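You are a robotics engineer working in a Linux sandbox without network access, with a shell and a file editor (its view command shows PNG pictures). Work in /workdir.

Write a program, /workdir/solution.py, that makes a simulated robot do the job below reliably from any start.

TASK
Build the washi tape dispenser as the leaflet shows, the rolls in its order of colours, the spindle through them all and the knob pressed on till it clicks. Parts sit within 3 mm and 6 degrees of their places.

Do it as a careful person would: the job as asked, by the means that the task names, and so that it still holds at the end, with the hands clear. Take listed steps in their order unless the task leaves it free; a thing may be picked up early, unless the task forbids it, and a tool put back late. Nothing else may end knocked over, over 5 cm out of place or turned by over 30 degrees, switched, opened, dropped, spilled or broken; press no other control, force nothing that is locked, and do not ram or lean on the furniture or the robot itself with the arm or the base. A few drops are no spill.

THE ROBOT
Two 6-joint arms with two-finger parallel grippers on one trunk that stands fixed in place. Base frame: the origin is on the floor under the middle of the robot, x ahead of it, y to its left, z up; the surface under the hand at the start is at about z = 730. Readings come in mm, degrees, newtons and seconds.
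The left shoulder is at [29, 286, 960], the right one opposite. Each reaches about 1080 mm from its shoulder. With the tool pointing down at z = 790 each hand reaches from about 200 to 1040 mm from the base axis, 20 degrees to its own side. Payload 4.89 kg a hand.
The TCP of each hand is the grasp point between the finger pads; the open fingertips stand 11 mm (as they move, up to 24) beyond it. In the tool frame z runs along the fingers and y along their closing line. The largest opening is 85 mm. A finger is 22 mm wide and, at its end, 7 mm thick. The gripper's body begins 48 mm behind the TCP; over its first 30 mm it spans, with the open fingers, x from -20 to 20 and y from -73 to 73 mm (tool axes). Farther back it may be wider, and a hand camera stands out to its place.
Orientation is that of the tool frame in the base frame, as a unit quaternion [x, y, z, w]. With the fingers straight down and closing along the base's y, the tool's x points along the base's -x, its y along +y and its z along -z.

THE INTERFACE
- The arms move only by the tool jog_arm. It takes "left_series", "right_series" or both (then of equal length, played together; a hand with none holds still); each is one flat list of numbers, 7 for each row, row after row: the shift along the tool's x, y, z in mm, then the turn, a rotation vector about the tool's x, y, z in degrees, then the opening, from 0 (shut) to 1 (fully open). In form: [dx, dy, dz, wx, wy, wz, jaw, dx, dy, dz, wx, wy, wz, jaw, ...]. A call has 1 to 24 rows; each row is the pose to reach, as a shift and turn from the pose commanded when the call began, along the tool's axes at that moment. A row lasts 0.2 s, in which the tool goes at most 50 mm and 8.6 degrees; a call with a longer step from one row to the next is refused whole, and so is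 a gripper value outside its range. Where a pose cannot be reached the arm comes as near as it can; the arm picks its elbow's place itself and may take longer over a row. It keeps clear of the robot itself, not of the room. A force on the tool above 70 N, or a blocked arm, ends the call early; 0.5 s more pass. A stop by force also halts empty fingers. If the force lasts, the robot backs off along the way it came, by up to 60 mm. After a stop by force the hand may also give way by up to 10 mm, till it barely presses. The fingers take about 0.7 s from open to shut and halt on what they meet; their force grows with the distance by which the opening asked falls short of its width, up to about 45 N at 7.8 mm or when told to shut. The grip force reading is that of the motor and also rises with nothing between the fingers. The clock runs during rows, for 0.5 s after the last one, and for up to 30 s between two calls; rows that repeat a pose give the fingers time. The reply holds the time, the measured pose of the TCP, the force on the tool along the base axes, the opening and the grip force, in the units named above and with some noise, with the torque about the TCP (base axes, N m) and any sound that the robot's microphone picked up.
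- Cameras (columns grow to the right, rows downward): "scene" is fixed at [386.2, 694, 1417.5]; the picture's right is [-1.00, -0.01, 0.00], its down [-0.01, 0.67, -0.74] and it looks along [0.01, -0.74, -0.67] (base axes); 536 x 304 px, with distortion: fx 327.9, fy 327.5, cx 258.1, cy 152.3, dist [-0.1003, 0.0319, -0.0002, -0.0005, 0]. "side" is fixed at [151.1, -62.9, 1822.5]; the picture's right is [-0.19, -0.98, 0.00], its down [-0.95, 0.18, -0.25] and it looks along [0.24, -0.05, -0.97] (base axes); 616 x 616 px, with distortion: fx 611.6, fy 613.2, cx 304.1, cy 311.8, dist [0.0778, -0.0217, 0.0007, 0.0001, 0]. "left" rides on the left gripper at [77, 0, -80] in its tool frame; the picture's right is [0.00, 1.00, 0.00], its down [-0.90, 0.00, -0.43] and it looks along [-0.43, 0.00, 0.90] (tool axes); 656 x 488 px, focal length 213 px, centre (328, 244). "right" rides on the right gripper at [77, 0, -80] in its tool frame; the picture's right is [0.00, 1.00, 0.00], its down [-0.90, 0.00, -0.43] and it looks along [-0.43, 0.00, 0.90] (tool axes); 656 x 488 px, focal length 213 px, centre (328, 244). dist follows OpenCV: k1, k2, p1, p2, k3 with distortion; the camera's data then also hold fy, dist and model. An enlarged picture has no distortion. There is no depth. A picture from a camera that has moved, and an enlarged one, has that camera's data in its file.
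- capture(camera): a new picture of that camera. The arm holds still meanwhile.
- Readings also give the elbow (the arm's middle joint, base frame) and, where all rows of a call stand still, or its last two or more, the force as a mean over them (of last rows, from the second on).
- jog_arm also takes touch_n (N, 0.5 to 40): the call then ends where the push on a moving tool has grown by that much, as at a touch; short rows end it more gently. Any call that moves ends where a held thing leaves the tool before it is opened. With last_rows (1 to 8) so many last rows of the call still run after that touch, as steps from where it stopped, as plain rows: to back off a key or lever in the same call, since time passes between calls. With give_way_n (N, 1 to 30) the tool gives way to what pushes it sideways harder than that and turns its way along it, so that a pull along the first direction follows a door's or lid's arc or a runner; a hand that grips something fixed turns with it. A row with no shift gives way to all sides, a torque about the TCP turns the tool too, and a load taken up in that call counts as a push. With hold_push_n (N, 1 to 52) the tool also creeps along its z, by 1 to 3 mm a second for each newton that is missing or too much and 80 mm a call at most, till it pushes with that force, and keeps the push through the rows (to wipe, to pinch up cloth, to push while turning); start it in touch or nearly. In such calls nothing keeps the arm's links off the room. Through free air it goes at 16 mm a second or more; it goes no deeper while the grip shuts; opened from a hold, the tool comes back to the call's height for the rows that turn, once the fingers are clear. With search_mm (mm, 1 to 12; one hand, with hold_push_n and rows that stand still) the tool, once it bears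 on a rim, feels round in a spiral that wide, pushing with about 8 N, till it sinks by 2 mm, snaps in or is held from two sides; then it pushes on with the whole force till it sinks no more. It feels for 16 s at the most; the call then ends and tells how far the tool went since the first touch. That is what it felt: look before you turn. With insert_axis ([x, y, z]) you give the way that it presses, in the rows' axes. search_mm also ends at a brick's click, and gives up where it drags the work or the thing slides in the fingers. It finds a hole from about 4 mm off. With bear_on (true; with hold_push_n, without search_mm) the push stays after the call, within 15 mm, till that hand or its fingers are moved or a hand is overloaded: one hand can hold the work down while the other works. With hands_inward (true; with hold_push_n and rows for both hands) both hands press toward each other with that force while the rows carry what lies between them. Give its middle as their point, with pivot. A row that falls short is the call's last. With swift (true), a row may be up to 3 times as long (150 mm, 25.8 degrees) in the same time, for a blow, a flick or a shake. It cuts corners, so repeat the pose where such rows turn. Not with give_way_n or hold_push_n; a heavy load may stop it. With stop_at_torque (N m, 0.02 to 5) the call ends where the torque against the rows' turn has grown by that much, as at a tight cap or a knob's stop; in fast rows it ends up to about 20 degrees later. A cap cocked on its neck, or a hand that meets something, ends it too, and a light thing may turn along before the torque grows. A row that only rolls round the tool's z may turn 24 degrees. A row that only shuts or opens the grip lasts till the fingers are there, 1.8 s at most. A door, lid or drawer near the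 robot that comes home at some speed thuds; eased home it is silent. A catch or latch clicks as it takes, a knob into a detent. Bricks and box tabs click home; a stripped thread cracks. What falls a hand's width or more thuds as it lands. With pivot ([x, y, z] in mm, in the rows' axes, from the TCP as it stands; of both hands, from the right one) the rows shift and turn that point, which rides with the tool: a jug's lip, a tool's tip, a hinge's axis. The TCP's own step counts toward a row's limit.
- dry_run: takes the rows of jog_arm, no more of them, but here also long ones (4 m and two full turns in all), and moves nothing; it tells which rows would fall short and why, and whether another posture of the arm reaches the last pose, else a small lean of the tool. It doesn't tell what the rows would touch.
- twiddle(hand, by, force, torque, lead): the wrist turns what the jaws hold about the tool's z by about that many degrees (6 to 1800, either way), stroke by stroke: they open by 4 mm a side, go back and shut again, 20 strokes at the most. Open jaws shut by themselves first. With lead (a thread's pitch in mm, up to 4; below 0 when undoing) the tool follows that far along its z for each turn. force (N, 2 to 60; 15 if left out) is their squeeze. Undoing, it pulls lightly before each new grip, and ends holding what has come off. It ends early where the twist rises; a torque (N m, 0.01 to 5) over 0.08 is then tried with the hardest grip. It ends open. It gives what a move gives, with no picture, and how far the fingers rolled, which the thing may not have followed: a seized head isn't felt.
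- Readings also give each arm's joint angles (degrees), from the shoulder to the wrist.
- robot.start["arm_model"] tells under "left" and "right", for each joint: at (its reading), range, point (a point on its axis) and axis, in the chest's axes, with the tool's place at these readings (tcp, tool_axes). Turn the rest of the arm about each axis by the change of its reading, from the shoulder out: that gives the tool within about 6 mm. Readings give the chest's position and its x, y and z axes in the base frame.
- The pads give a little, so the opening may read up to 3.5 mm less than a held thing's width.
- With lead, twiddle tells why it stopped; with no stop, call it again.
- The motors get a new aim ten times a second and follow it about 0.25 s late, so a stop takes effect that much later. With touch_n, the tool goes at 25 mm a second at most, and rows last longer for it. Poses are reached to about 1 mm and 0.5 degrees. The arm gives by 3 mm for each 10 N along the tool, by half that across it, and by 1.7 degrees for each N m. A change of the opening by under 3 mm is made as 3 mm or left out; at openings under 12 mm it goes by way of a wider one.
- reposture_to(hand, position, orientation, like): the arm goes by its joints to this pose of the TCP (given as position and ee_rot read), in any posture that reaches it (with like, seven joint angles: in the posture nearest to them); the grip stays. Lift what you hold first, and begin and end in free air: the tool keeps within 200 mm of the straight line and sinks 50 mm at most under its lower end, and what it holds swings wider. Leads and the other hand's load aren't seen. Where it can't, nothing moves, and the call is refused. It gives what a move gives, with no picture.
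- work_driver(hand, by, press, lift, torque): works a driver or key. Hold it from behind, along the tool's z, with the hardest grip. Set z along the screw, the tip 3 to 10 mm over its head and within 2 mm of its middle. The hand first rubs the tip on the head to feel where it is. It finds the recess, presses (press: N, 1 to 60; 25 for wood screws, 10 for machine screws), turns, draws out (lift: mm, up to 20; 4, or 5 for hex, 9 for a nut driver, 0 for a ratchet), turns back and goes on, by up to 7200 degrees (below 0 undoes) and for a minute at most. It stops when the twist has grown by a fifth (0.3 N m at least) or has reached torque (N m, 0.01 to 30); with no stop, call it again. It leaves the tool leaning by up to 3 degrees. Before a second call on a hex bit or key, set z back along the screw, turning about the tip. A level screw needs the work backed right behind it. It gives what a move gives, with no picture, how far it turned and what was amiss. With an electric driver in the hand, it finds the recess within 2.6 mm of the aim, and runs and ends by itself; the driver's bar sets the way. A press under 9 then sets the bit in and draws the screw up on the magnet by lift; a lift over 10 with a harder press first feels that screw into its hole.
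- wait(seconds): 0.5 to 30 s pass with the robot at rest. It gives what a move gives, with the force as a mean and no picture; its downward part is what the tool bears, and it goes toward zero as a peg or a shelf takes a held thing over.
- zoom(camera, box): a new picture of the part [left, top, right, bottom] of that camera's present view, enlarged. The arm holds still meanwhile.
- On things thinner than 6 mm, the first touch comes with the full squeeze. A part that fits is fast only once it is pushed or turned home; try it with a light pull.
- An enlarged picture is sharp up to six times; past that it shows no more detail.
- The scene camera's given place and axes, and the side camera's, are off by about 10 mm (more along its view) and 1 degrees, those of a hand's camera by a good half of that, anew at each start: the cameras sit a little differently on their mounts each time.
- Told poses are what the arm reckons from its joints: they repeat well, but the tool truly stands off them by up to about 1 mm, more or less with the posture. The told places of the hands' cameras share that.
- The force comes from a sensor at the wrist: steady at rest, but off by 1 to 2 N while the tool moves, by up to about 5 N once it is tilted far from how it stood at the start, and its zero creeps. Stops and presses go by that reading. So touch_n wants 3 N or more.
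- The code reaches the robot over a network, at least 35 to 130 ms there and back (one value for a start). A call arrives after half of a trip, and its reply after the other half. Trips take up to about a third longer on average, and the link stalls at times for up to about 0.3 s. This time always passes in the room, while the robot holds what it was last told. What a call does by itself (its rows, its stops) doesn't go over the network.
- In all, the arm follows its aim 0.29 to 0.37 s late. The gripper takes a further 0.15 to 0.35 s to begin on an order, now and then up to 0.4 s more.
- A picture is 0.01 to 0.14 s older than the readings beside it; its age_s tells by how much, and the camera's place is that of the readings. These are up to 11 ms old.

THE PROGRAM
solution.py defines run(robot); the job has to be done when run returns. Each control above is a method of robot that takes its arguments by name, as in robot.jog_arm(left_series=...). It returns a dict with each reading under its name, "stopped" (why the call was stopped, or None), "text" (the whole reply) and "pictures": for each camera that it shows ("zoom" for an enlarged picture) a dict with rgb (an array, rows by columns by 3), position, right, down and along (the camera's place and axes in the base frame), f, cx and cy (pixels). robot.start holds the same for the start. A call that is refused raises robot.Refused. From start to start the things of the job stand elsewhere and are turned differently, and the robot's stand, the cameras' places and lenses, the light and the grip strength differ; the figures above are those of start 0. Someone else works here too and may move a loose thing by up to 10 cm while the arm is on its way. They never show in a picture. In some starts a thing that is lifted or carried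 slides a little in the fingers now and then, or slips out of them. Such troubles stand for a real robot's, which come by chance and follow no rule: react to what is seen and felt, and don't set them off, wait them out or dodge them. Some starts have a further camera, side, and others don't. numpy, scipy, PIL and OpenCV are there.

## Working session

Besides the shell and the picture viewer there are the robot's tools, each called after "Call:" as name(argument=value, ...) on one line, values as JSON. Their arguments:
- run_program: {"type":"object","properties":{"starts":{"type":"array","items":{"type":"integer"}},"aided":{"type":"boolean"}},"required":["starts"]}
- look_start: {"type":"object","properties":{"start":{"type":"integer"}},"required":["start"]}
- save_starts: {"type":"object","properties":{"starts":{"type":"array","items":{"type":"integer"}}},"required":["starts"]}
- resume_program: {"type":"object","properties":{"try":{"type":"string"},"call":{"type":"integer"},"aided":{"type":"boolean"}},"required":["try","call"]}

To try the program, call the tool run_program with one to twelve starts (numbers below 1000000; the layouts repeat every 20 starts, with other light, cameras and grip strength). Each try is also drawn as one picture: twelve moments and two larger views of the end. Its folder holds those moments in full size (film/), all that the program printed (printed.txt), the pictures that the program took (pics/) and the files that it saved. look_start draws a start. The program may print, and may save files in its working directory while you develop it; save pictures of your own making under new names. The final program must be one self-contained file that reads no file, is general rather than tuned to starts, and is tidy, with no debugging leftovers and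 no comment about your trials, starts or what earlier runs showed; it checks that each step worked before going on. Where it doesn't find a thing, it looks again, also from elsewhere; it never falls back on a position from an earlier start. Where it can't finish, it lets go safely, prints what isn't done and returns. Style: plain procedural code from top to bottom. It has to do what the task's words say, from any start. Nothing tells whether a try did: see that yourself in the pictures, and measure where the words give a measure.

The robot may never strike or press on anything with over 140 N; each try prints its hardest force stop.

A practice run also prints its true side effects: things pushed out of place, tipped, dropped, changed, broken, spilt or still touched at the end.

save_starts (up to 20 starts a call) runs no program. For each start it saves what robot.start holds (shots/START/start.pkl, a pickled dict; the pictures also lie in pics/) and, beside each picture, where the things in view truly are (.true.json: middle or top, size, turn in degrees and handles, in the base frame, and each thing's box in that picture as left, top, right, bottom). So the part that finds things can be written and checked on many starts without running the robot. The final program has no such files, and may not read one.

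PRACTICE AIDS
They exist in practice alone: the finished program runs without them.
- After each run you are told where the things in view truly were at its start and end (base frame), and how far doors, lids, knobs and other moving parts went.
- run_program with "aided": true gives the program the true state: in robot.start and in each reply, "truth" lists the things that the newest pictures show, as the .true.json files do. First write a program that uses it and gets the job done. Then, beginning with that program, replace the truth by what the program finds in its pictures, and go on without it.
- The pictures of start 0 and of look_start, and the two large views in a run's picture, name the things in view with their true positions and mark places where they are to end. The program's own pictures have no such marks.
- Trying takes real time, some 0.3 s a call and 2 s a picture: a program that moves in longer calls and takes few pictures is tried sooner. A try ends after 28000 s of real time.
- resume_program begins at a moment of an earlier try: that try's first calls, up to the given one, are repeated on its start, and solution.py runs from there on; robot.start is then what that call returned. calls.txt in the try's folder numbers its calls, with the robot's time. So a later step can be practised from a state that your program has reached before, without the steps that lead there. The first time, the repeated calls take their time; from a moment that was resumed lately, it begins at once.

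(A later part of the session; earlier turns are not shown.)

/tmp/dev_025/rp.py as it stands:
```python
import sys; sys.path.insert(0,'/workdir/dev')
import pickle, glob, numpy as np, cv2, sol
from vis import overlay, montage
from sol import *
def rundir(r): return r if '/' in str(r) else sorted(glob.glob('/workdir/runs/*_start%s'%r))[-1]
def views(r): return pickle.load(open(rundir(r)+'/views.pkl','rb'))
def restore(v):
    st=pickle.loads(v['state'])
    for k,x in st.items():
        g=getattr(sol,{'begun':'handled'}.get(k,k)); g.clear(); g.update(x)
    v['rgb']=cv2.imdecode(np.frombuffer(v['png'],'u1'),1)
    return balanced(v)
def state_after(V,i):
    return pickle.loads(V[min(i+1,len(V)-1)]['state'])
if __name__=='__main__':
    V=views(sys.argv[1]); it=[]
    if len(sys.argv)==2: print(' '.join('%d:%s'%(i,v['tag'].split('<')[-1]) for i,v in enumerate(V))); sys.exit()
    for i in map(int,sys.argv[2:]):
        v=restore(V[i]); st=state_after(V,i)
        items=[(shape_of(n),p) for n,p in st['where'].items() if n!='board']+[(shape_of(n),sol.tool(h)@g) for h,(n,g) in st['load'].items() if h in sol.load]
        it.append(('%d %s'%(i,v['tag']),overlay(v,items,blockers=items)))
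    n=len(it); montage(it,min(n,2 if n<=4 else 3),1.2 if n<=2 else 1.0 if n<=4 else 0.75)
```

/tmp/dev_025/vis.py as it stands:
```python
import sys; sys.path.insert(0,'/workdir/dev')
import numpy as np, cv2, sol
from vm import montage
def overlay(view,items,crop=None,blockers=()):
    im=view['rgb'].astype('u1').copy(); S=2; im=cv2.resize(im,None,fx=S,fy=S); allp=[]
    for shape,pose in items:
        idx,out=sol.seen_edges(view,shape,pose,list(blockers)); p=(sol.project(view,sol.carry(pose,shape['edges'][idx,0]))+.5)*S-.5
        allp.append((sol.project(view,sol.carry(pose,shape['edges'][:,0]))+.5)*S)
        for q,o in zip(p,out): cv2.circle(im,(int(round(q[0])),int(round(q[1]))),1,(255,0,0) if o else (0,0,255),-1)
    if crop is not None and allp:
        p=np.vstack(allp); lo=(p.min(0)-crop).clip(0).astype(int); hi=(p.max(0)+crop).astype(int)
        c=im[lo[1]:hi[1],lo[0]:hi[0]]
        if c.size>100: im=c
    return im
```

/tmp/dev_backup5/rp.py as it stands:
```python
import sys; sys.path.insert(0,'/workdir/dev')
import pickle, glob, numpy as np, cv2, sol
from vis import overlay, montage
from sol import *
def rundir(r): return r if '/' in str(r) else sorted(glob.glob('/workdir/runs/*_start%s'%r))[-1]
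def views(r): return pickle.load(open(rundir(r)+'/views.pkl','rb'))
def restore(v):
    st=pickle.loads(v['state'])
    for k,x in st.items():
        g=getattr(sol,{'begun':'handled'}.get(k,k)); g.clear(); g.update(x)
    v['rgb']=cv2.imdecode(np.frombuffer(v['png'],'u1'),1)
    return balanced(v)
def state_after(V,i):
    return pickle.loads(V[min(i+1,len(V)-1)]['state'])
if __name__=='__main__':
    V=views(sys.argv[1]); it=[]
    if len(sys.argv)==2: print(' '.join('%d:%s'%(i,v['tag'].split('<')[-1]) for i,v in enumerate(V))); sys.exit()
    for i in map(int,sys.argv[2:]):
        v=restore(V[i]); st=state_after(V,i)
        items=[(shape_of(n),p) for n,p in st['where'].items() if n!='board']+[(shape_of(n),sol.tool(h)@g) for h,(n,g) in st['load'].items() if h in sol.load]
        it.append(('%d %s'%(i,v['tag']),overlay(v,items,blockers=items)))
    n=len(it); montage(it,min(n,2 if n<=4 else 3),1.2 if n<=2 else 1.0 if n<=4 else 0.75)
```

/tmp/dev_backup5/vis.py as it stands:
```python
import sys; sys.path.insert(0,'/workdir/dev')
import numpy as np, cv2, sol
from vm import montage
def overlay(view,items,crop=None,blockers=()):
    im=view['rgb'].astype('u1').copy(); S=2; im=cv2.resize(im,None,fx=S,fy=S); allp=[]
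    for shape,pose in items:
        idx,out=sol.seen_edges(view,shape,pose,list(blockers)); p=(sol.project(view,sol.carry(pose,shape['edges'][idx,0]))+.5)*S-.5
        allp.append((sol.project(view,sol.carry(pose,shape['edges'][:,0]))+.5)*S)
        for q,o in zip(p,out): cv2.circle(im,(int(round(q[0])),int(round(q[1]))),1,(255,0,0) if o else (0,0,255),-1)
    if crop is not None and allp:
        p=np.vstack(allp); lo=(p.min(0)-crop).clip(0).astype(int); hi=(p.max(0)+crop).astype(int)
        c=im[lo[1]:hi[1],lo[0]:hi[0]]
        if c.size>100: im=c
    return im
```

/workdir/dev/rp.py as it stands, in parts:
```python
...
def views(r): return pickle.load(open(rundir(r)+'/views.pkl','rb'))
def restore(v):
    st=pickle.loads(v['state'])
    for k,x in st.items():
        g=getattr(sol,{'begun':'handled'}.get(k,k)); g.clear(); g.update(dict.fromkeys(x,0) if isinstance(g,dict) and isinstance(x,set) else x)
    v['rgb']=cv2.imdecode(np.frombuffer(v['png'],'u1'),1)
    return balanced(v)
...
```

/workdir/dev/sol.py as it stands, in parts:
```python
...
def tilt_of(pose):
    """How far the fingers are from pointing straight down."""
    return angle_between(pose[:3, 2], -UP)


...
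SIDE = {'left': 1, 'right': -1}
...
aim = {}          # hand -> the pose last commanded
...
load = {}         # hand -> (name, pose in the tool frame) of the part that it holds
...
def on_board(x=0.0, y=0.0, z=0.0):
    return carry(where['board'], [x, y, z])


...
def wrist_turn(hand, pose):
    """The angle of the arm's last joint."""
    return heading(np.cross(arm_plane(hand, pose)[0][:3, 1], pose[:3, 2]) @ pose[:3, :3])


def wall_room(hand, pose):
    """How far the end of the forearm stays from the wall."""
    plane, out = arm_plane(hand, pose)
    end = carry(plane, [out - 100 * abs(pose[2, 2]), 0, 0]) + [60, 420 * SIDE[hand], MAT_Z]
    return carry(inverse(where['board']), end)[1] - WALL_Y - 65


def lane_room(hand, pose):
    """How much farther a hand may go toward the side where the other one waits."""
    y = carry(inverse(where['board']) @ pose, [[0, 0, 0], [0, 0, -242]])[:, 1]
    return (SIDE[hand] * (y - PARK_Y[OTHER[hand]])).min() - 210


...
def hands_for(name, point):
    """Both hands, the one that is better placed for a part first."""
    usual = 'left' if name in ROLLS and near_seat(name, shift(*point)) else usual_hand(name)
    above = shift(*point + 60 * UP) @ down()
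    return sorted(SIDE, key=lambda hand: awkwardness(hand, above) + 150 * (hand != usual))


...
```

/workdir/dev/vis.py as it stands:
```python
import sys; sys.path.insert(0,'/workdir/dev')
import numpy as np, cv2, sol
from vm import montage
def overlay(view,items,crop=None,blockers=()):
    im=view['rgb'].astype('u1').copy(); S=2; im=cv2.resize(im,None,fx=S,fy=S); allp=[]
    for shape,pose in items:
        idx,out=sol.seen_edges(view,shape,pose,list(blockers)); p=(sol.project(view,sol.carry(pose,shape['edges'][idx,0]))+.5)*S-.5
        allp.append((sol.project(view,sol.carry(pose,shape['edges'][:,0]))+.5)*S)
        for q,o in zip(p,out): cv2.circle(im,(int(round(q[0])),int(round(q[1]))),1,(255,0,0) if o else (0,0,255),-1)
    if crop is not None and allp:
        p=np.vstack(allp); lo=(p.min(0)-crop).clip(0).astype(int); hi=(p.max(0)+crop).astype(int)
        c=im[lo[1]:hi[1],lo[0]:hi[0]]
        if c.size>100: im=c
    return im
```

Call:
run_program(starts=[101,3,12,13,9,17], aided=true)

```text
start 101: the program ran to its end; ended at 806 s after 556 calls; force stops 0; side effects: none; picture: runs/049_start101/film.png
truly, at the start (base frame, mm): white cheek middle [820.0, 250.0, 766.0], turned 0.0 degrees; white cheek middle [740.0, 250.0, 766.0], turned 0.0 degrees; pink washi roll middle [710.0, 56.0, 745.0], turned 5.0 degrees; orange washi roll middle [666.0, -325.0, 743.0], turned 116.0 degrees; yellow washi roll middle [870.0, -363.0, 745.0], turned 102.0 degrees; green washi roll middle [726.0, -19.0, 745.0], turned 15.0 degrees; teal washi roll middle [763.0, -121.0, 745.0], turned 131.0 degrees; blue washi roll middle [668.0, -134.0, 744.0], turned -9.0 degrees; purple washi roll middle [893.0, -288.0, 745.0], turned -7.0 degrees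; wooden spindle middle [945.0, 34.0, 756.0], turned -86.0 degrees; gold front bar middle [938.0, 229.0, 751.0], turned 125.0 degrees; wooden back rail middle [773.0, 417.0, 744.0], turned -98.0 degrees; red end knob middle [681.0, 126.0, 746.0], turned 161.0 degrees; dispenser base middle [815.0, 30.0, 752.0], turned -90.0 degrees; green project board middle [835.0, 30.0, 738.0], turned -90.0 degrees
truly, at the end (base frame, mm): white cheek middle [816.0, -47.0, 774.0], turned 90.0 degrees; white cheek middle [815.0, 106.0, 774.0], turned 90.0 degrees; pink washi roll middle [816.0, 88.0, 779.0], turned 0.0 degrees; orange washi roll middle [816.0, 68.0, 779.0], turned 180.0 degrees; yellow washi roll middle [816.0, 49.0, 779.0], turned 180.0 degrees; green washi roll middle [816.0, 30.0, 779.0], turned 0.0 degrees; teal washi roll middle [816.0, 10.0, 779.0], turned 180.0 degrees; blue washi roll middle [816.0, -9.0, 779.0], turned 0.0 degrees; purple washi roll middle [816.0, -28.0, 779.0], turned 0.0 degrees; wooden spindle middle [815.0, 26.0, 779.0], turned 0.0 degrees; gold front bar middle [783.0, 31.0, 792.0], turned 90.0 degrees; wooden back rail middle [849.0, 30.0, 792.0], turned -90.0 degrees; red end knob middle [815.0, 118.0, 779.0], turned -180.0 degrees; shut purple tin middle [950.0, 530.0, 740.0], turned -78.0 degrees; red ribbon reel middle [950.0, -470.0, 739.0], turned -90.0 degrees; shut orange tin middle [1008.0, 592.0, 740.0], turned -110.0 degrees
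PERTURB 0.8 2.8 1.8
672 s: the knob slipped out of the fingers
The dispenser is built.
end 806.0

start 3: the program ran to its end; ended at 731 s after 489 calls; force stops 0; side effects: none; picture: runs/049_start3/film.png
truly, at the start (base frame, mm): white cheek middle [370.0, 50.0, 766.0], turned 0.0 degrees; white cheek middle [290.0, 50.0, 766.0], turned 0.0 degrees; pink washi roll middle [232.0, -513.0, 745.0], turned -144.0 degrees; orange washi roll middle [229.0, -31.0, 745.0], turned 47.0 degrees; yellow washi roll middle [522.0, -324.0, 745.0], turned 173.0 degrees; green washi roll middle [308.0, -358.0, 745.0], turned -166.0 degrees; teal washi roll middle [318.0, -581.0, 743.0], turned -13.0 degrees; blue washi roll middle [425.0, -496.0, 745.0], turned 99.0 degrees; purple washi roll middle [255.0, -228.0, 745.0], turned -125.0 degrees; wooden spindle middle [495.0, -166.0, 756.0], turned -87.0 degrees; gold front bar middle [343.0, 224.0, 744.0], turned -19.0 degrees; wooden back rail middle [517.0, 161.0, 744.0], turned 110.0 degrees; red end knob middle [241.0, -109.0, 746.0], turned 92.0 degrees; red ribbon reel middle [500.0, -670.0, 739.0], turned -90.0 degrees; blue ribbon reel middle [595.0, -665.0, 739.0], turned -90.0 degrees; white ribbon reel middle [552.0, -732.0, 739.0], turned -90.0 degrees
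truly, at the end (base frame, mm): white cheek middle [365.0, -94.0, 774.0], turned 90.0 degrees; white cheek middle [366.0, -246.0, 774.0], turned 90.0 degrees; pink washi roll middle [365.0, -112.0, 779.0], turned -180.0 degrees; orange washi roll middle [365.0, -131.0, 779.0], turned 0.0 degrees; yellow washi roll middle [365.0, -151.0, 779.0], turned -180.0 degrees; green washi roll middle [365.0, -170.0, 779.0], turned -180.0 degrees; teal washi roll middle [365.0, -189.0, 779.0], turned 0.0 degrees; blue washi roll middle [365.0, -209.0, 779.0], turned -180.0 degrees; purple washi roll middle [365.0, -228.0, 779.0], turned -180.0 degrees; wooden spindle middle [365.0, -174.0, 779.0], turned -180.0 degrees; gold front bar middle [332.0, -170.0, 792.0], turned -90.0 degrees; wooden back rail middle [398.0, -170.0, 792.0], turned -90.0 degrees; red end knob middle [365.0, -82.0, 779.0], turned -180.0 degrees; shut purple tin middle [500.0, 330.0, 740.0], turned -78.0 degrees; red ribbon reel middle [500.0, -670.0, 739.0], turned -90.0 degrees; shut orange tin middle [558.0, 392.0, 740.0], turned -110.0 degrees
104 s: the left cheek slipped out of the fingers
PERTURB -0.3 0.0 1.1
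The dispenser is built.
end 730.8

start 12: the program ran to its end; ended at 894 s after 630 calls; force stops 0; side effects: none; picture: runs/049_start12/film.png
truly, at the start (base frame, mm): white cheek middle [470.0, 50.0, 766.0], turned 0.0 degrees; white cheek middle [390.0, 50.0, 766.0], turned 0.0 degrees; pink washi roll middle [488.0, -316.0, 745.0], turned -38.0 degrees; orange washi roll middle [373.0, -123.0, 745.0], turned -117.0 degrees; yellow washi roll middle [315.0, -364.0, 743.0], turned -26.0 degrees; green washi roll middle [368.0, -574.0, 744.0], turned -177.0 degrees; teal washi roll middle [384.0, -447.0, 745.0], turned 30.0 degrees; blue washi roll middle [618.0, -391.0, 745.0], turned 134.0 degrees; purple washi roll middle [335.0, -282.0, 745.0], turned 119.0 degrees; wooden spindle middle [595.0, -166.0, 756.0], turned -84.0 degrees; gold front bar middle [342.0, 202.0, 744.0], turned -87.0 degrees; wooden back rail middle [494.0, 239.0, 743.0], turned 108.0 degrees; red end knob middle [395.0, 160.0, 746.0], turned 29.0 degrees; dispenser leaflet middle [771.0, -163.0, 863.0], turned -91.0 degrees; dispenser base middle [465.0, -170.0, 752.0], turned -90.0 degrees; green project board middle [485.0, -170.0, 738.0], turned -90.0 degrees
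truly, at the end (base frame, mm): white cheek middle [464.0, -93.0, 774.0], turned 91.0 degrees; white cheek middle [466.0, -246.0, 774.0], turned 90.0 degrees; pink washi roll middle [465.0, -112.0, 779.0], turned -180.0 degrees; orange washi roll middle [465.0, -131.0, 779.0], turned -180.0 degrees; yellow washi roll middle [465.0, -150.0, 779.0], turned 0.0 degrees; green washi roll middle [465.0, -170.0, 779.0], turned 0.0 degrees; teal washi roll middle [465.0, -189.0, 779.0], turned 0.0 degrees; blue washi roll middle [465.0, -208.0, 779.0], turned -180.0 degrees; purple washi roll middle [465.0, -227.0, 779.0], turned 0.0 degrees; wooden spindle middle [465.0, -173.0, 779.0], turned 1.0 degrees; gold front bar middle [342.0, 202.0, 744.0], turned -87.0 degrees; wooden back rail middle [485.0, 317.0, 736.0], turned 107.0 degrees; red end knob middle [464.0, -81.0, 779.0], turned -179.0 degrees; shut purple tin middle [600.0, 330.0, 740.0], turned -78.0 degrees; red ribbon reel middle [600.0, -670.0, 739.0], turned -90.0 degrees; shut orange tin middle [658.0, 392.0, 740.0], turned -110.0 degrees
PERTURB 0.2 1.6 1.1
700 s: the rail is no longer where it was
750 s: the fingers did not get hold of the rail
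778 s: the rail is no longer where it was
801 s: the rail is no longer where it was
894 s: neither hand can look there
894 s: neither hand can look there
894 s: neither hand can look there
894 s: neither hand can look there
894 s: neither hand can look there
894 s: neither hand can look there
894 s: neither hand can look there
894 s: neither hand can look there
894 s: neither hand can look there
894 s: neither hand can look there
Not done: rail, bar
end 893.6

start 13: the program ran to its end; ended at 784 s after 526 calls; force stops 0; side effects: none; picture: runs/049_start13/film.png
truly, at the start (base frame, mm): white cheek middle [720.0, 150.0, 766.0], turned 0.0 degrees; white cheek middle [640.0, 150.0, 766.0], turned 0.0 degrees; pink washi roll middle [813.0, -360.0, 745.0], turned 78.0 degrees; orange washi roll middle [733.0, -358.0, 745.0], turned 115.0 degrees; yellow washi roll middle [623.0, -128.0, 745.0], turned 155.0 degrees; green washi roll middle [812.0, -453.0, 745.0], turned -151.0 degrees; teal washi roll middle [657.0, -244.0, 745.0], turned 63.0 degrees; blue washi roll middle [722.0, -426.0, 745.0], turned -1.0 degrees; purple washi roll middle [874.0, -374.0, 745.0], turned -93.0 degrees; wooden spindle middle [845.0, -66.0, 756.0], turned -84.0 degrees; gold front bar middle [805.0, 175.0, 751.0], turned -90.0 degrees; wooden back rail middle [873.0, 243.0, 750.0], turned 63.0 degrees; red end knob middle [635.0, 342.0, 743.0], turned 175.0 degrees; shut purple tin middle [850.0, 430.0, 740.0], turned -78.0 degrees; dispenser base middle [715.0, -70.0, 752.0], turned -90.0 degrees; green project board middle [735.0, -70.0, 738.0], turned -90.0 degrees
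truly, at the end (base frame, mm): white cheek middle [716.0, -147.0, 774.0], turned 90.0 degrees; white cheek middle [716.0, 6.0, 774.0], turned 90.0 degrees; pink washi roll middle [716.0, -12.0, 779.0], turned 0.0 degrees; orange washi roll middle [716.0, -32.0, 779.0], turned 180.0 degrees; yellow washi roll middle [716.0, -51.0, 779.0], turned 180.0 degrees; green washi roll middle [716.0, -70.0, 779.0], turned 180.0 degrees; teal washi roll middle [716.0, -91.0, 779.0], turned 0.0 degrees; blue washi roll middle [716.0, -110.0, 779.0], turned 0.0 degrees; purple washi roll middle [716.0, -129.0, 779.0], turned 0.0 degrees; wooden spindle middle [716.0, -74.0, 779.0], turned 0.0 degrees; gold front bar middle [682.0, -70.0, 792.0], turned -90.0 degrees; wooden back rail middle [749.0, -70.0, 792.0], turned 90.0 degrees; red end knob middle [715.0, 18.0, 779.0], turned -180.0 degrees; shut purple tin middle [850.0, 430.0, 740.0], turned -78.0 degrees; red ribbon reel middle [850.0, -570.0, 739.0], turned -90.0 degrees; shut orange tin middle [908.0, 492.0, 740.0], turned -110.0 degrees
PERTURB 1.0 0.9 4.2
The dispenser is built.
end 784.3

start 9: the program ran to its end; ended at 803 s after 547 calls; force stops 0; side effects: none; picture: runs/049_start9/film.png
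truly, at the start (base frame, mm): white cheek middle [370.0, 200.0, 766.0], turned 0.0 degrees; white cheek middle [290.0, 200.0, 766.0], turned 0.0 degrees; pink washi roll middle [340.0, -266.0, 745.0], turned -122.0 degrees; orange washi roll middle [456.0, -181.0, 745.0], turned -78.0 degrees; yellow washi roll middle [231.0, -249.0, 745.0], turned 94.0 degrees; green washi roll middle [300.0, -381.0, 745.0], turned 161.0 degrees; teal washi roll middle [241.0, -142.0, 745.0], turned -60.0 degrees; blue washi roll middle [430.0, -258.0, 745.0], turned 68.0 degrees; purple washi roll middle [397.0, -368.0, 745.0], turned 113.0 degrees; wooden spindle middle [495.0, -16.0, 756.0], turned -84.0 degrees; gold front bar middle [287.0, 302.0, 744.0], turned 175.0 degrees; wooden back rail middle [505.0, 225.0, 751.0], turned -90.0 degrees; red end knob middle [274.0, 110.0, 746.0], turned -124.0 degrees; dispenser leaflet middle [678.0, -34.0, 863.0], turned -93.0 degrees; dispenser base middle [365.0, -20.0, 752.0], turned -90.0 degrees; green project board middle [385.0, -20.0, 738.0], turned -90.0 degrees
truly, at the end (base frame, mm): white cheek middle [365.0, 56.0, 774.0], turned 90.0 degrees; white cheek middle [365.0, -96.0, 774.0], turned 90.0 degrees; pink washi roll middle [365.0, 38.0, 779.0], turned -180.0 degrees; orange washi roll middle [365.0, 19.0, 779.0], turned -180.0 degrees; yellow washi roll middle [365.0, -1.0, 779.0], turned 0.0 degrees; green washi roll middle [365.0, -20.0, 779.0], turned -180.0 degrees; teal washi roll middle [365.0, -40.0, 779.0], turned -180.0 degrees; blue washi roll middle [365.0, -59.0, 779.0], turned 0.0 degrees; purple washi roll middle [365.0, -78.0, 779.0], turned -180.0 degrees; wooden spindle middle [365.0, -24.0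, 779.0], turned -180.0 degrees; gold front bar middle [332.0, -21.0, 792.0], turned 90.0 degrees; wooden back rail middle [398.0, -19.0, 792.0], turned -90.0 degrees; red end knob middle [365.0, 69.0, 779.0], turned 0.0 degrees; shut purple tin middle [500.0, 480.0, 740.0], turned -78.0 degrees; red ribbon reel middle [500.0, -520.0, 739.0], turned -90.0 degrees; shut orange tin middle [558.0, 542.0, 740.0], turned -110.0 degrees
155 s: the pink is no longer where it was
PERTURB 0.2 1.5 1.3
The dispenser is built.
end 802.8

start 17: the program ran to its end; ended at 754 s after 522 calls; force stops 0; side effects: none; picture: runs/049_start17/film.png
truly, at the start (base frame, mm): white cheek middle [420.0, 150.0, 766.0], turned 0.0 degrees; white cheek middle [340.0, 150.0, 766.0], turned 0.0 degrees; pink washi roll middle [277.0, -308.0, 745.0], turned 160.0 degrees; orange washi roll middle [389.0, -286.0, 745.0], turned 148.0 degrees; yellow washi roll middle [408.0, -477.0, 744.0], turned 158.0 degrees; green washi roll middle [495.0, -434.0, 745.0], turned 130.0 degrees; teal washi roll middle [272.0, 15.0, 745.0], turned -49.0 degrees; blue washi roll middle [511.0, -230.0, 745.0], turned -7.0 degrees; purple washi roll middle [322.0, -153.0, 745.0], turned 126.0 degrees; wooden spindle middle [545.0, -66.0, 756.0], turned -86.0 degrees; gold front bar middle [517.0, 231.0, 751.0], turned 82.0 degrees; wooden back rail middle [568.0, 192.0, 749.0], turned 95.0 degrees; red end knob middle [370.0, 314.0, 746.0], turned -25.0 degrees; dispenser leaflet middle [763.0, -109.0, 863.0], turned -105.0 degrees; dispenser base middle [415.0, -70.0, 752.0], turned -90.0 degrees; green project board middle [435.0, -70.0, 738.0], turned -90.0 degrees
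truly, at the end (base frame, mm): white cheek middle [415.0, 6.0, 774.0], turned 90.0 degrees; white cheek middle [415.0, -146.0, 774.0], turned 90.0 degrees; pink washi roll middle [415.0, -12.0, 779.0], turned -180.0 degrees; orange washi roll middle [415.0, -32.0, 779.0], turned -180.0 degrees; yellow washi roll middle [415.0, -51.0, 779.0], turned -179.0 degrees; green washi roll middle [415.0, -70.0, 779.0], turned -180.0 degrees; teal washi roll middle [415.0, -89.0, 779.0], turned 0.0 degrees; blue washi roll middle [415.0, -109.0, 779.0], turned 0.0 degrees; purple washi roll middle [415.0, -129.0, 779.0], turned -180.0 degrees; wooden spindle middle [415.0, -74.0, 779.0], turned 0.0 degrees; gold front bar middle [382.0, -71.0, 792.0], turned -90.0 degrees; wooden back rail middle [448.0, -71.0, 792.0], turned 90.0 degrees; red end knob middle [415.0, 18.0, 779.0], turned 0.0 degrees; shut purple tin middle [550.0, 430.0, 740.0], turned -78.0 degrees; red ribbon reel middle [550.0, -570.0, 739.0], turned -90.0 degrees; shut orange tin middle [608.0, 492.0, 740.0], turned -110.0 degrees
400 s: the teal slipped out of the fingers
PERTURB -0.6 0.6 0.6
The dispenser is built.
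end 754.1
```

```bash
cd /workdir; cp dev/final_043.py solution.py; for f in runs/049*/trace.txt; do echo "== $f"; awk '/PERTURB/{p=1} /took knob/{p=0} p' $f | grep -v ">> call\|review\|seated" | cut -c1-130; done
```

```text
== runs/049_start101/trace.txt
PERTURB 0.8 2.8 1.8
  took spindle right 23.5 [ 0.4  0.2  0.  -0.   0.1  0. ] tilt 35
  held spindle 0.78 [ 0.2 -3.5 -0.3] [47.1 -0.6 46.3] [48.9  0.  44. ]
  slid [2.2 8.2]
  confirm spindle 0.92 [945.1  32.9 756. ] tilt 90 [ 0.1 -2.1  0. ] t591 v69 c403
  hover spindle 0.73 [945.1  32.8 756. ] tilt 90 [ 0.1 -2.2  0. ] t595 v70 c406
  took spindle right 23.9 [ 0.4  0.2  0.4 -0.   0.1  0. ] tilt 33
  held spindle 1.16 [ 0.  -0.  -0.1] [48.4 -0.1 44.6] [48.9  0.  44.4]
  slid [0.6 0.6]
  base [ 0.6  0.1  0.2 -0.   0.   0.2] 0.67
  fed 1.0 0 1 0.0 [ 0.2  0.2 -2.3]
  pushed 0.0 [ 0.2  0.3 -0.7] [ 1.8  0.  -0.7] [816.0, -84.0, 799.5] [815.7, 127.2, 819.4]
  confirm spindle 0.68 [815.3  23.7 778.9] tilt 90 [ 0.3 -2.3 -0.1] t643 v73 c437
  confirm left cheek 0.86 [815.2 106.1 780. ] tilt 0 [ 0.2 -0.9  6. ] t651 v74 c442
  confirm knob 0.95 [681.2 125.6 745.1] tilt 0 [ 0.2 -0.4 -0.9] t653 v75 c445
  hover knob 0.95 [680.8 125.6 745.1] tilt 0 [-0.2 -0.4 -0.9] t656 v76 c448
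== runs/049_start12/trace.txt
PERTURB 0.2 1.6 1.1
  took spindle right 24.0 [ 0.2  0.2  0.  -0.  -0.1  0.1] tilt 31
  held spindle 0.80 [-0.2 -3.9  0.3] [49.6  0.4 44.2] [48.7  0.  44. ]
  slid [6.3 5.6]
  confirm spindle 0.79 [ 595.3 -165.6  756. ] tilt 90 [ 0.3 -1.6  0. ] t577 v68 c391
  hover spindle 0.76 [ 595.2 -166.2  756. ] tilt 90 [ 0.2 -2.2  0. ] t582 v69 c394
  took spindle right 24.0 [0.1 0.6 0.1 0.  0.1 0.2] tilt 30
  held spindle 1.07 [-0.2 -0.   0.3] [48.3  0.6 44.5] [48.6  0.  44.1]
  slid [0.5 1.2]
  base [ 0.6 -0.4  0.  -0.  -0.   0.4] 0.60
  fed 1.0 0 1 0.0 [-0.2 -0.1  0. ]
  pushed 0.0 [-0.4 -0.2  0. ] [ 0.1  1.  -0.1] [466.0, -283.4, 800.0] [464.8, -72.3, 819.6]
  confirm spindle 0.65 [ 464.9 -175.3  778.6] tilt 91 [-0.1 -2.3 -0.4] t630 v72 c425
  confirm left cheek 0.81 [463.9 -92.4 779.6] tilt 0 [-0.1  0.6  5.6] t637 v73 c430
  confirm knob 0.90 [394.4 160.9 745.7] tilt 2 [-0.6  0.9 -0.3] t640 v74 c433
  hover knob 0.95 [394.5 160.9 745.7] tilt 2 [-0.5  0.9 -0.3] t644 v75 c436
== runs/049_start13/trace.txt
PERTURB 1.0 0.9 4.2
  took spindle right 24.0 [-0.1 -0.  -0.4  0.1  0.3 -0. ] tilt 34
  held spindle 0.82 [-0.  -4.9  0.1] [46.   0.1 46.4] [48.4  0.  43.6]
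  slid [ 3.7 11. ]
  confirm spindle 0.82 [844.6 -66.4 756. ] tilt 90 [-0.4 -0.4  0. ] t600 v69 c399
  hover spindle 0.79 [844.6 -67.2 756. ] tilt 90 [-0.4 -1.2  0. ] t604 v70 c402
  took spindle right 24.0 [-0.  -0.2  0.1 -0.1  0.1 -0. ] tilt 30
  held spindle 1.15 [-0.  0.  0.] [48.2  0.1 44.5] [48.4  0.  44.1]
  slid [0.5 0.5]
  base [ 0.6 -0.7 -0.   0.  -0.   0. ] 0.53
  fed 1.0 0 1 0.0 [-1.  -0.4 -0.9]
  pushed 0.0 [-0.5 -0.2 -0.5] [0.3 0.3 0.6] [715.2, -185.0, 799.2] [715.0, 26.3, 819.5]
  confirm spindle 0.75 [715.5 -76.4 778.5] tilt 90 [-0.5 -0.4 -0.5] t654 v73 c432
  confirm left cheek 0.87 [715.3   6.2 779.8] tilt 0 [-0.7 -0.8  5.8] t662 v74 c437
  confirm knob 0.84 [634.8 341.5 742.5] tilt 17 [-0.2 -0.5 -0.5] t666 v75 c440
  hover knob 0.86 [634.8 341.4 741.8] tilt 18 [-0.2 -0.6 -1.2] t670 v76 c443
== runs/049_start17/trace.txt
PERTURB -0.6 0.6 0.6
  took spindle right 23.9 [-0.6  0.4  0.2 -0.  -0.2 -0.1] tilt 31
  held spindle 1.14 [-0.1 -0.   0.1] [46.4  0.1 45.9] [47.9  0.  44.2]
  slid [2.3 2.3]
  base [-0.2 -0.3  0.  -0.   0.  -0. ] 0.60
  fed 1.0 0 1 0.0 [ 1.3 -0.9 -2.2]
  pushed 0.0 [ 0.8 -0.7 -0.3] [-1.   0.8 -0.2] [414.9, -183.0, 800.3] [415.8, 27.5, 819.5]
  confirm spindle 0.92 [415.  -74.9 778.5] tilt 90 [ 0.  -1.9 -0.5] t633 v73 c433
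  confirm left cheek 0.86 [415.5   7.5 779.7] tilt 0 [0.5 0.5 5.7] t640 v74 c438
  confirm knob 0.98 [369.7 315.3 745.8] tilt 0 [-0.3  1.3 -0.2] t643 v75 c441
  hover knob 0.68 [369.8 315.2 745.2] tilt 0 [-0.2  1.2 -0.8] t647 v76 c444
== runs/049_start3/trace.txt
PERTURB -0.3 0.0 1.1
  took spindle right 23.9 [-0.1 -0.2 -0.3  0.1  0.  -0. ] tilt 31
  held spindle 1.10 [ 0.1 -0.  -0.2] [46.7 -0.  45. ] [48.4  0.  43.7]
  slid [2.1 2.1]
  base [-0.2 -0.4  0.  -0.   0.  -0. ] 0.47
  fed 1.0 0 1 0.0 [ 1.6 -0.1 -0.7]
  pushed 0.0 [ 0.8 -0.7  0.3] [-0.3  0.6 -0.1] [365.8, -283.6, 799.3] [366.2, -72.9, 819.6]
  confirm spindle 0.84 [ 365.9 -175.6  778.5] tilt 90 [ 0.9 -1.6 -0.5] t596 v67 c396
  confirm left cheek 0.87 [366.1 -93.2 777.9] tilt 1 [ 1.1 -0.2  3.9] t603 v68 c401
  confirm knob 0.94 [ 241.8 -109.   745.2] tilt 1 [ 0.8  0.  -0.8] t607 v69 c404
  hover knob 0.91 [ 241.8 -108.9  745.2] tilt 1 [ 0.8  0.1 -0.8] t612 v70 c409
== runs/049_start9/trace.txt
PERTURB 0.2 1.5 1.3
  took spindle right 23.9 [ 0.3 -0.2 -0.2 -0.1 -0.3  0.1] tilt 31
  held spindle 0.84 [-0.  -1.7  0.1] [46.8  0.1 46.3] [48.8  0.  43.8]
  slid [0.8 5.8]
  confirm spindle 0.84 [495.4 -15.8 756. ] tilt 90 [ 0.4 -0.8  0. ] t623 v75 c423
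  hover spindle 0.70 [495.5 -16.1 756. ] tilt 90 [ 0.5 -1.1  0. ] t627 v76 c426
  took spindle right 23.9 [ 0.1  0.5  0.2  0.1  0.  -0.3] tilt 30
  held spindle 1.17 [ 0.1  0.  -0.1] [47.6 -0.2 44.2] [48.6  0.  44.2]
  slid [1.  1.1]
  base [ 0.1  0.3  0.3 -0.   0.   0. ] 0.64
  fed 1.0 0 1 0.0 [ 0.2 -0.2 -1.5]
  pushed 0.0 [ 0.5 -0.8 -0.5] [1.1 1.8 0.5] [365.5, -133.2, 800.2] [365.4, 77.8, 819.9]
  confirm spindle 0.81 [365.  -24.1 778.9] tilt 90 [-0.  -1.1 -0.1] t677 v79 c457
  confirm left cheek 0.85 [364.8  56.9 779.2] tilt 0 [-0.2 -0.1  5.2] t684 v80 c462
  confirm knob 0.94 [274.  109.8 745.2] tilt 1 [ 0.  -0.2 -0.8] t687 v81 c465
  hover knob 0.86 [274.3 109.9 745.2] tilt 1 [ 0.3 -0.1 -0.8] t691 v82 c470
```

```bash
cd /workdir; awk '/took knob/{p=1} p' runs/049_start12/trace.txt | grep -v "press " | cut -c1-200; grep "survey" runs/049_start12/trace.txt | head -4; python3 dev/rp.py runs/049_start12 | tr ' ' '\n' | tail -28 | tr '\n' ' '; python3 - <<'EOF'
import pickle
L=pickle.load(open('/workdir/runs/049_start12/log.pkl','rb'))
last=None
for i,(n,k,r) in enumerate(L):
    for t in r.get('truth',[]):
        if 'rail' in t['name']:
            s=(t['centre'],t['yaw'],t['tilt'])
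            if s!=last: print(i,r.get('time'),s); last=s
EOF
```

```text
  took knob left 33.5 [ 0.2  0.  -0.2 -0.1 -0.1  0.1] tilt 28
  held knob 0.78 [-0.  -0.7  0. ] [-2.7 -0.3 22.5] [-2.8  0.  23.1]
  hole? [1.47 1.52 1.57]
  pushed 0.0 [ 0.1 -1.  -0.1] [ 2.6 -0.9  0. ] [465.4, -283.6, 799.7] [463.8, -39.3, 791.8]
  held knob 0.90 [ 0.   0.6 -0. ] [-3.6 -0.2 22. ] [-2.7 -0.3 22.5]
  base [ 0.5  0.4 -0.  -0.  -0.   0.4] 0.76
  knob on 0 0 10.0 [-0.4  7.9  0. ] [ 2.1 -0.6 -0.3]
  pushed 0.0 [ 0.2 -0.5  0.2] [ 2.6 -1.6  0.1] [465.9, -282.8, 800.0] [464.3, -48.1, 792.6]
  held knob 0.89 [ 0.   0.1 -0. ] [-3.9 -0.1 21.8] [-3.6 -0.2 22. ]
  base [ 0.3  0.4  0.1  0.  -0.   0.4] 0.73
  knob on 0 1.5 3.7 [-0.2  3.  -0.5] [ 2.2  1.7 -1. ]
   >> call 460 ['heard: snap']
  confirm knob 0.90 [463.2 -80.8 779.2] tilt 91 [-0.8  0.2  0.2] t694 v79 c469
  seated? knob [[-1.1, 0.8, 0.6]] 1.1
  confirm rail 0.81 [494.5 237.4 742.9] tilt 2 [ 0.5 -1.6 -0.1] t697 v80 c472
  hover rail 0.01 [494.7 236.9 742.9] tilt 3 [  6.7 -62.1   2.9] t700 v81 c475
700 s: the rail is no longer where it was
  confirm rail 0.37 [472.6 358.5 742.7] tilt 83 [-13.4  43.5   2.7] t703 v82 c478
  confirm rail 0.56 [496.9 276.2 743. ] tilt 0 [ 10.9 -38.8   3. ] t706 v83 c481
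  confirm rail 0.37 [479.3 340.3 736. ] tilt 0 [-6.7 25.3 -4. ] t709 v84 c484
  confirm rail 0.29 [486.7 315.7 736.6] tilt 6 [ 0.7  0.7 -3.4] t715 v86 c490
  confirm rail 0.30 [486.2 314.3 738.2] tilt 2 [ 0.2 -0.7 -1.8] t718 v87 c493
  confirm rail 0.33 [486.6 314.4 738.5] tilt 1 [ 0.6 -0.6 -1.5] t723 v89 c499
  confirm rail 0.38 [472.3 363.7 736. ] tilt 0 [-13.7  48.7  -4. ] t730 v91 c505
  confirm rail 0.57 [496.6 276.4 743. ] tilt 0 [ 10.6 -38.6   3. ] t734 v92 c508
  confirm rail 0.38 [490.9 296.2 743. ] tilt 0 [  4.9 -18.8   3. ] t737 v93 c511
  hover rail 0.48 [491.4 294.1 750.8] tilt 5 [  5.4 -20.9  10.8] t741 v94 c514
750 s: the fingers did not get hold of the rail
  confirm rail 0.38 [469.1 367.2 736. ] tilt 0 [-15.9  50.2   0. ] t752 v95 c523
  confirm rail 0.56 [497.6 271.2 743.6] tilt 2 [ 12.6 -45.8   7.6] t755 v96 c526
  confirm rail 0.36 [472.8 351.7 760.8] tilt 18 [-12.2  34.7  24.8] t759 v97 c529
  confirm rail 0.37 [498.4 268.1 743.8] tilt 2 [ 13.4 -48.9   7.8] t766 v99 c535
  confirm rail 0.36 [473.3 350.2 760.6] tilt 18 [-11.7  33.2  24.6] t769 v100 c538
  confirm rail 0.53 [498.3 267.9 743. ] tilt 0 [ 13.3 -49.1   7. ] t773 v101 c541
  seated? rail [[16.2, 452.3, 0.0], [-29.1, 445.4, 0.0]] 0
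  hover rail 0.32 [498.5 267.4 743. ] tilt 0 [ 13.5 -49.6   7. ] t778 v102 c544
778 s: the rail is no longer where it was
  confirm rail 0.26 [498.9 266.2 755.6] tilt 14 [ 13.9 -50.8  19.6] t781 v103 c547
  confirm rail 0.39 [469.7 365.9 736. ] tilt 0 [-15.3  48.9   0. ] t788 v105 c553
  confirm rail 0.55 [498.6 266.9 743.5] tilt 2 [ 13.6 -50.1   7.5] t791 v106 c556
  confirm rail 0.36 [472.2 352.8 760.6] tilt 18 [-12.8  35.8  24.6] t796 v107 c559
  seated? rail [[4.1, 495.2, 0.0], [-48.0, 509.2, 0.0]] 0
  hover rail 0.20 [471.7 352.6 760.6] tilt 18 [-13.3  35.6  24.6] t801 v108 c562
801 s: the rail is no longer where it was
cal right 4 True [ 465.4 -170.3  738.     0.     0.     0.1] [  4.1   1.5 -10.5   1.   -0.1  -0.3]
cal left 4 True [ 464.6 -169.5  738.     0.     0.     0.1] [ 4.6  2.1 -1.1 -0.1 -0.2 -0.3]
  confirm rail 0.35 [484.7 316.9 736. ] tilt 0 [-0.3 -0.1  0. ] t858 v119 c601
  confirm rail 0.33 [484.3 317.1 736. ] tilt 0 [-0.7  0.1 -0. ] t861 v120 c604
  confirm rail 0.34 [484.1 316.6 735.7] tilt 0 [-0.9 -0.4 -0.3] t868 v122 c610
  confirm rail 0.33 [484.1 316.9 736. ] tilt 0 [-0.9 -0.1  0. ] t874 v124 c616
  confirm rail 0.03 [ 448.5 -132.5  780.7] tilt 17 [ -36.5 -449.5   44.7] t886 v127 c625
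894 s: neither hand can look there
894 s: neither hand can look there
894 s: neither hand can look there
894 s: neither hand can look there
894 s: neither hand can look there
894 s: neither hand can look there
894 s: neither hand can look there
894 s: neither hand can look there
894 s: neither hand can look there
894 s: neither hand can look there
Not done: rail, bar
end 893.6
  survey spindle 0.73 [ 597. -166.  756.]
  survey rail 0.59 [495. 237. 743.]
  survey bar 0.95 [342. 203. 744.]
  survey left cheek 0.64 [470.  51. 772.]
101:inspect 102:hover 103:inspect 104:advance 105:inspect 106:inspect 107:inspect 108:hover 109:regain_bearings 110:regain_bearings 111:get_bearings 112:get_bearings 113:get_bearings 114:get_bearings 115:get_bearings 116:get_bearings 117:get_bearings 118:get_bearings 119:inspect 120:inspect 121:advance 122:inspect 123:advance 124:inspect 125:advance 126:advance 127:inspect 128:advance 0 0.0 ([494.0, 239.0, 743.0], 108.0, 5)
474 700.3 ([489.0, 293.0, 741.0], 107.0, 3)
475 None ([488.0, 299.0, 740.0], 106.0, 3)
476 None ([486.0, 315.0, 740.0], 106.0, 3)
518 747.4 ([485.0, 317.0, 736.0], 107.0, 0)
```

```bash
cd /workdir; python3 dev/rp.py runs/049_start12 80 82 83 84 85 87 93 94 119
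```

```text
(no output)
```

View /tmp/a.png

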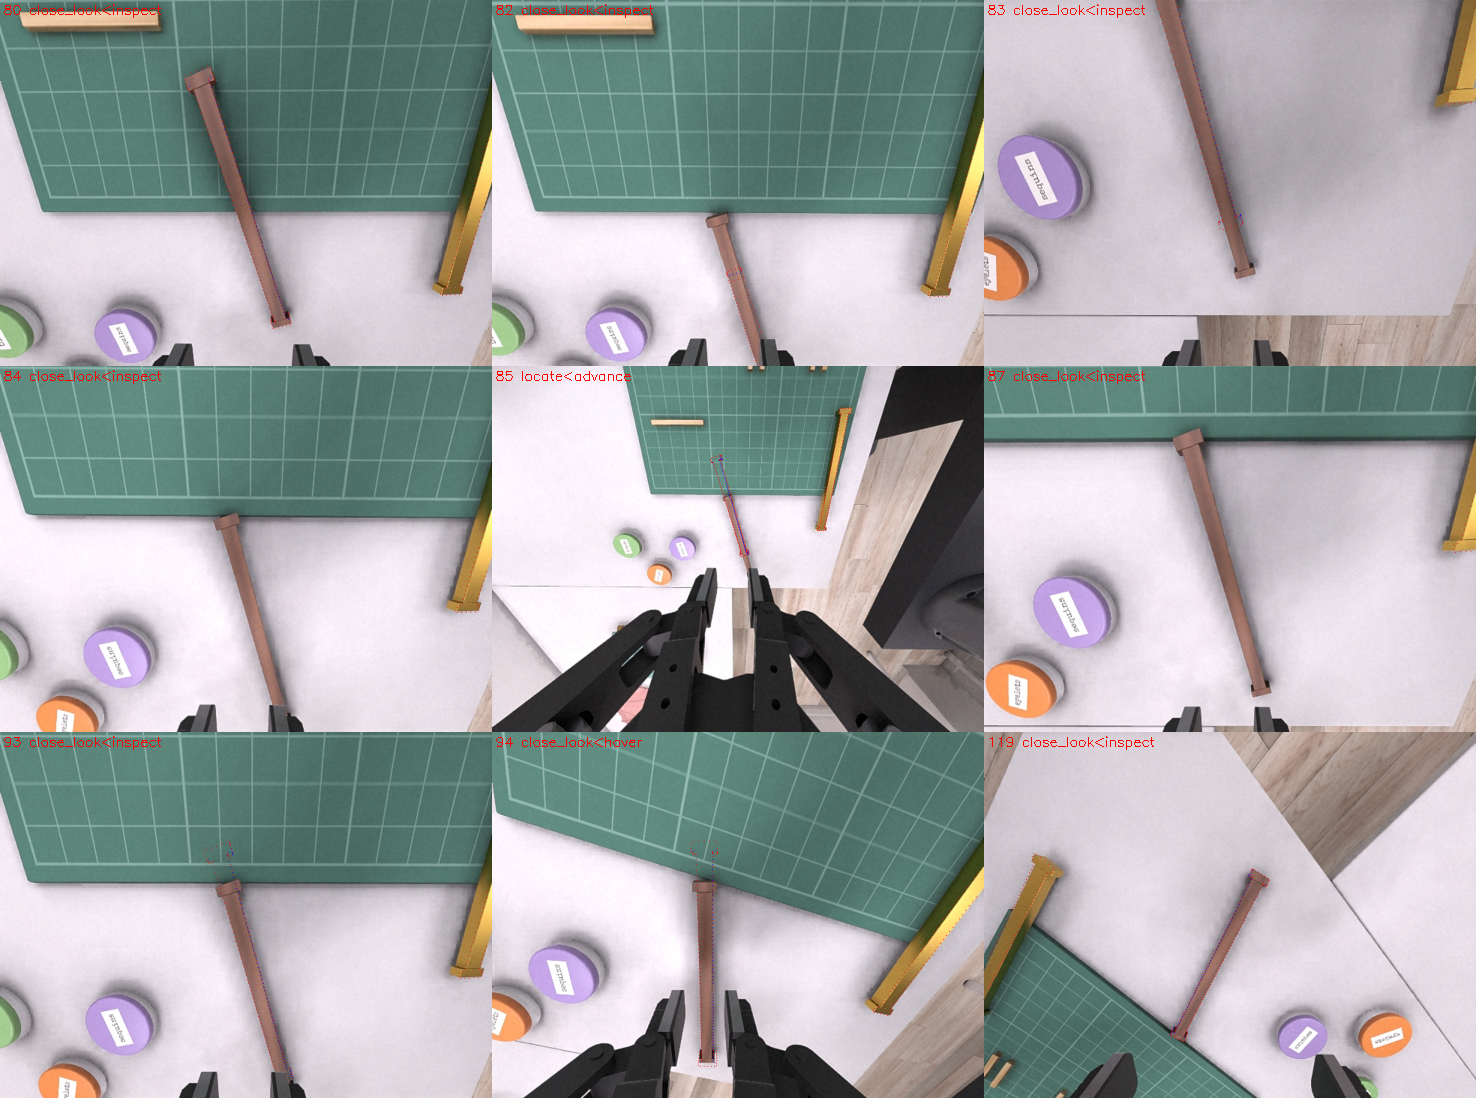

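```bash
cd /workdir; python3 - <<'EOF'
import pickle,sys
sys.path.insert(0,'dev')
import numpy as np
L=pickle.load(open('/workdir/runs/049_start12/log.pkl','rb'))
print(len(L))
for i,(n,k,r) in enumerate(L):
    if i>612 and i<640: print(i,n,list(k)[:2],r.get('time'),r.get('left_position'),r.get('left_ee_rot'),r.get('right_position'),r.get('right_ee_rot'),r.get('text','')[:200] if n=='dry_run' else '')
EOF
cat > /tmp/h.py <<'EOF'
import sys; sys.path.insert(0,'/workdir/dev')
from rp import *
V=views('/workdir/runs/049_start12'); v=restore(V[-1]); print(V[-1]['tag'],V[-1]['call'],V[-1]['hand'])
for h in SIDE: print(h, aim[h][:3,3].round(), tilt_of(aim[h]), wrist_turn(h,aim[h]), lane_room(h,aim[h]), wall_room(h,aim[h]))
print('rail' in where)
for x,y in [(x,y) for x in (-60,70) for y in (0,260,-260)]+[(0,450),(0,-430)]:
    p=on_board(x,y); print(x,y,hands_for('rail',p))
EOF
python3 /tmp/h.py
```

```text
631
613 capture ['camera'] None None None None None 
614 dry_run ['left_series'] None None None None None every row is in reach
615 jog_arm ['left_series'] 874.5 [516.6, 282.7, 855.8] [0.383, 0.924, 0.001, 0.0] [419.8, -530.6, 929.0] [0.0, 1.0, 0.001, 0.002] 
616 zoom ['camera', 'box'] None None None None None 
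617 dry_run ['left_series'] None None None None None every row is in reach
618 jog_arm ['left_series'] 879.4 [534.5, 57.0, 948.5] [0.708, 0.707, 0.0, -0.004] [419.8, -530.5, 929.0] [0.0, 1.0, 0.0, 0.002] 
619 capture ['camera'] None None None None None 
620 dry_run ['left_series'] None None None None None every row is in reach
621 jog_arm ['left_series'] 881.8 [404.1, 57.2, 947.9] [0.707, 0.708, 0.001, 0.001] [420.1, -530.4, 928.9] [0.0, 1.0, 0.001, 0.002] 
622 capture ['camera'] None None None None None 
623 dry_run ['left_series'] None None None None None every row is in reach
624 jog_arm ['left_series'] 885.9 [447.1, -179.3, 901.0] [0.706, 0.708, -0.003, -0.001] [419.9, -530.5, 929.0] [0.0, 1.0, 0.001, 0.002] 
625 zoom ['camera', 'box'] None None None None None 
626 dry_run ['left_series'] None None None None None every row is in reach
627 jog_arm ['left_series'] 888.6 [534.4, -203.3, 948.0] [0.706, 0.708, -0.001, -0.001] [419.9, -530.5, 929.0] [0.0, 1.0, 0.001, 0.002] 
628 capture ['camera'] None None None None None 
629 dry_run ['left_series'] None None None None None every row is in reach
630 jog_arm ['left_series'] 893.6 [420.2, 260.5, 930.6] [0.001, 1.0, 0.001, -0.001] [419.9, -530.4, 929.0] [-0.001, 1.0, 0.001, 0.002] 
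locate<advance 628 left
left [ 534. -203.  948.] 0.04052029837467973 -47.09644961005989 116.14931925507068 677.3653276136699
right [ 420. -531.  929.] 0.06405852214348941 37.9761388899792 581.2679225623075 139.77138359128332
False
-60 0 ['left', 'right']
-60 260 ['left', 'right']
-60 -260 ['right', 'left']
70 0 ['left', 'right']
70 260 ['left', 'right']
70 -260 ['right', 'left']
0 450 ['left', 'right']
0 -430 ['right', 'left']
```

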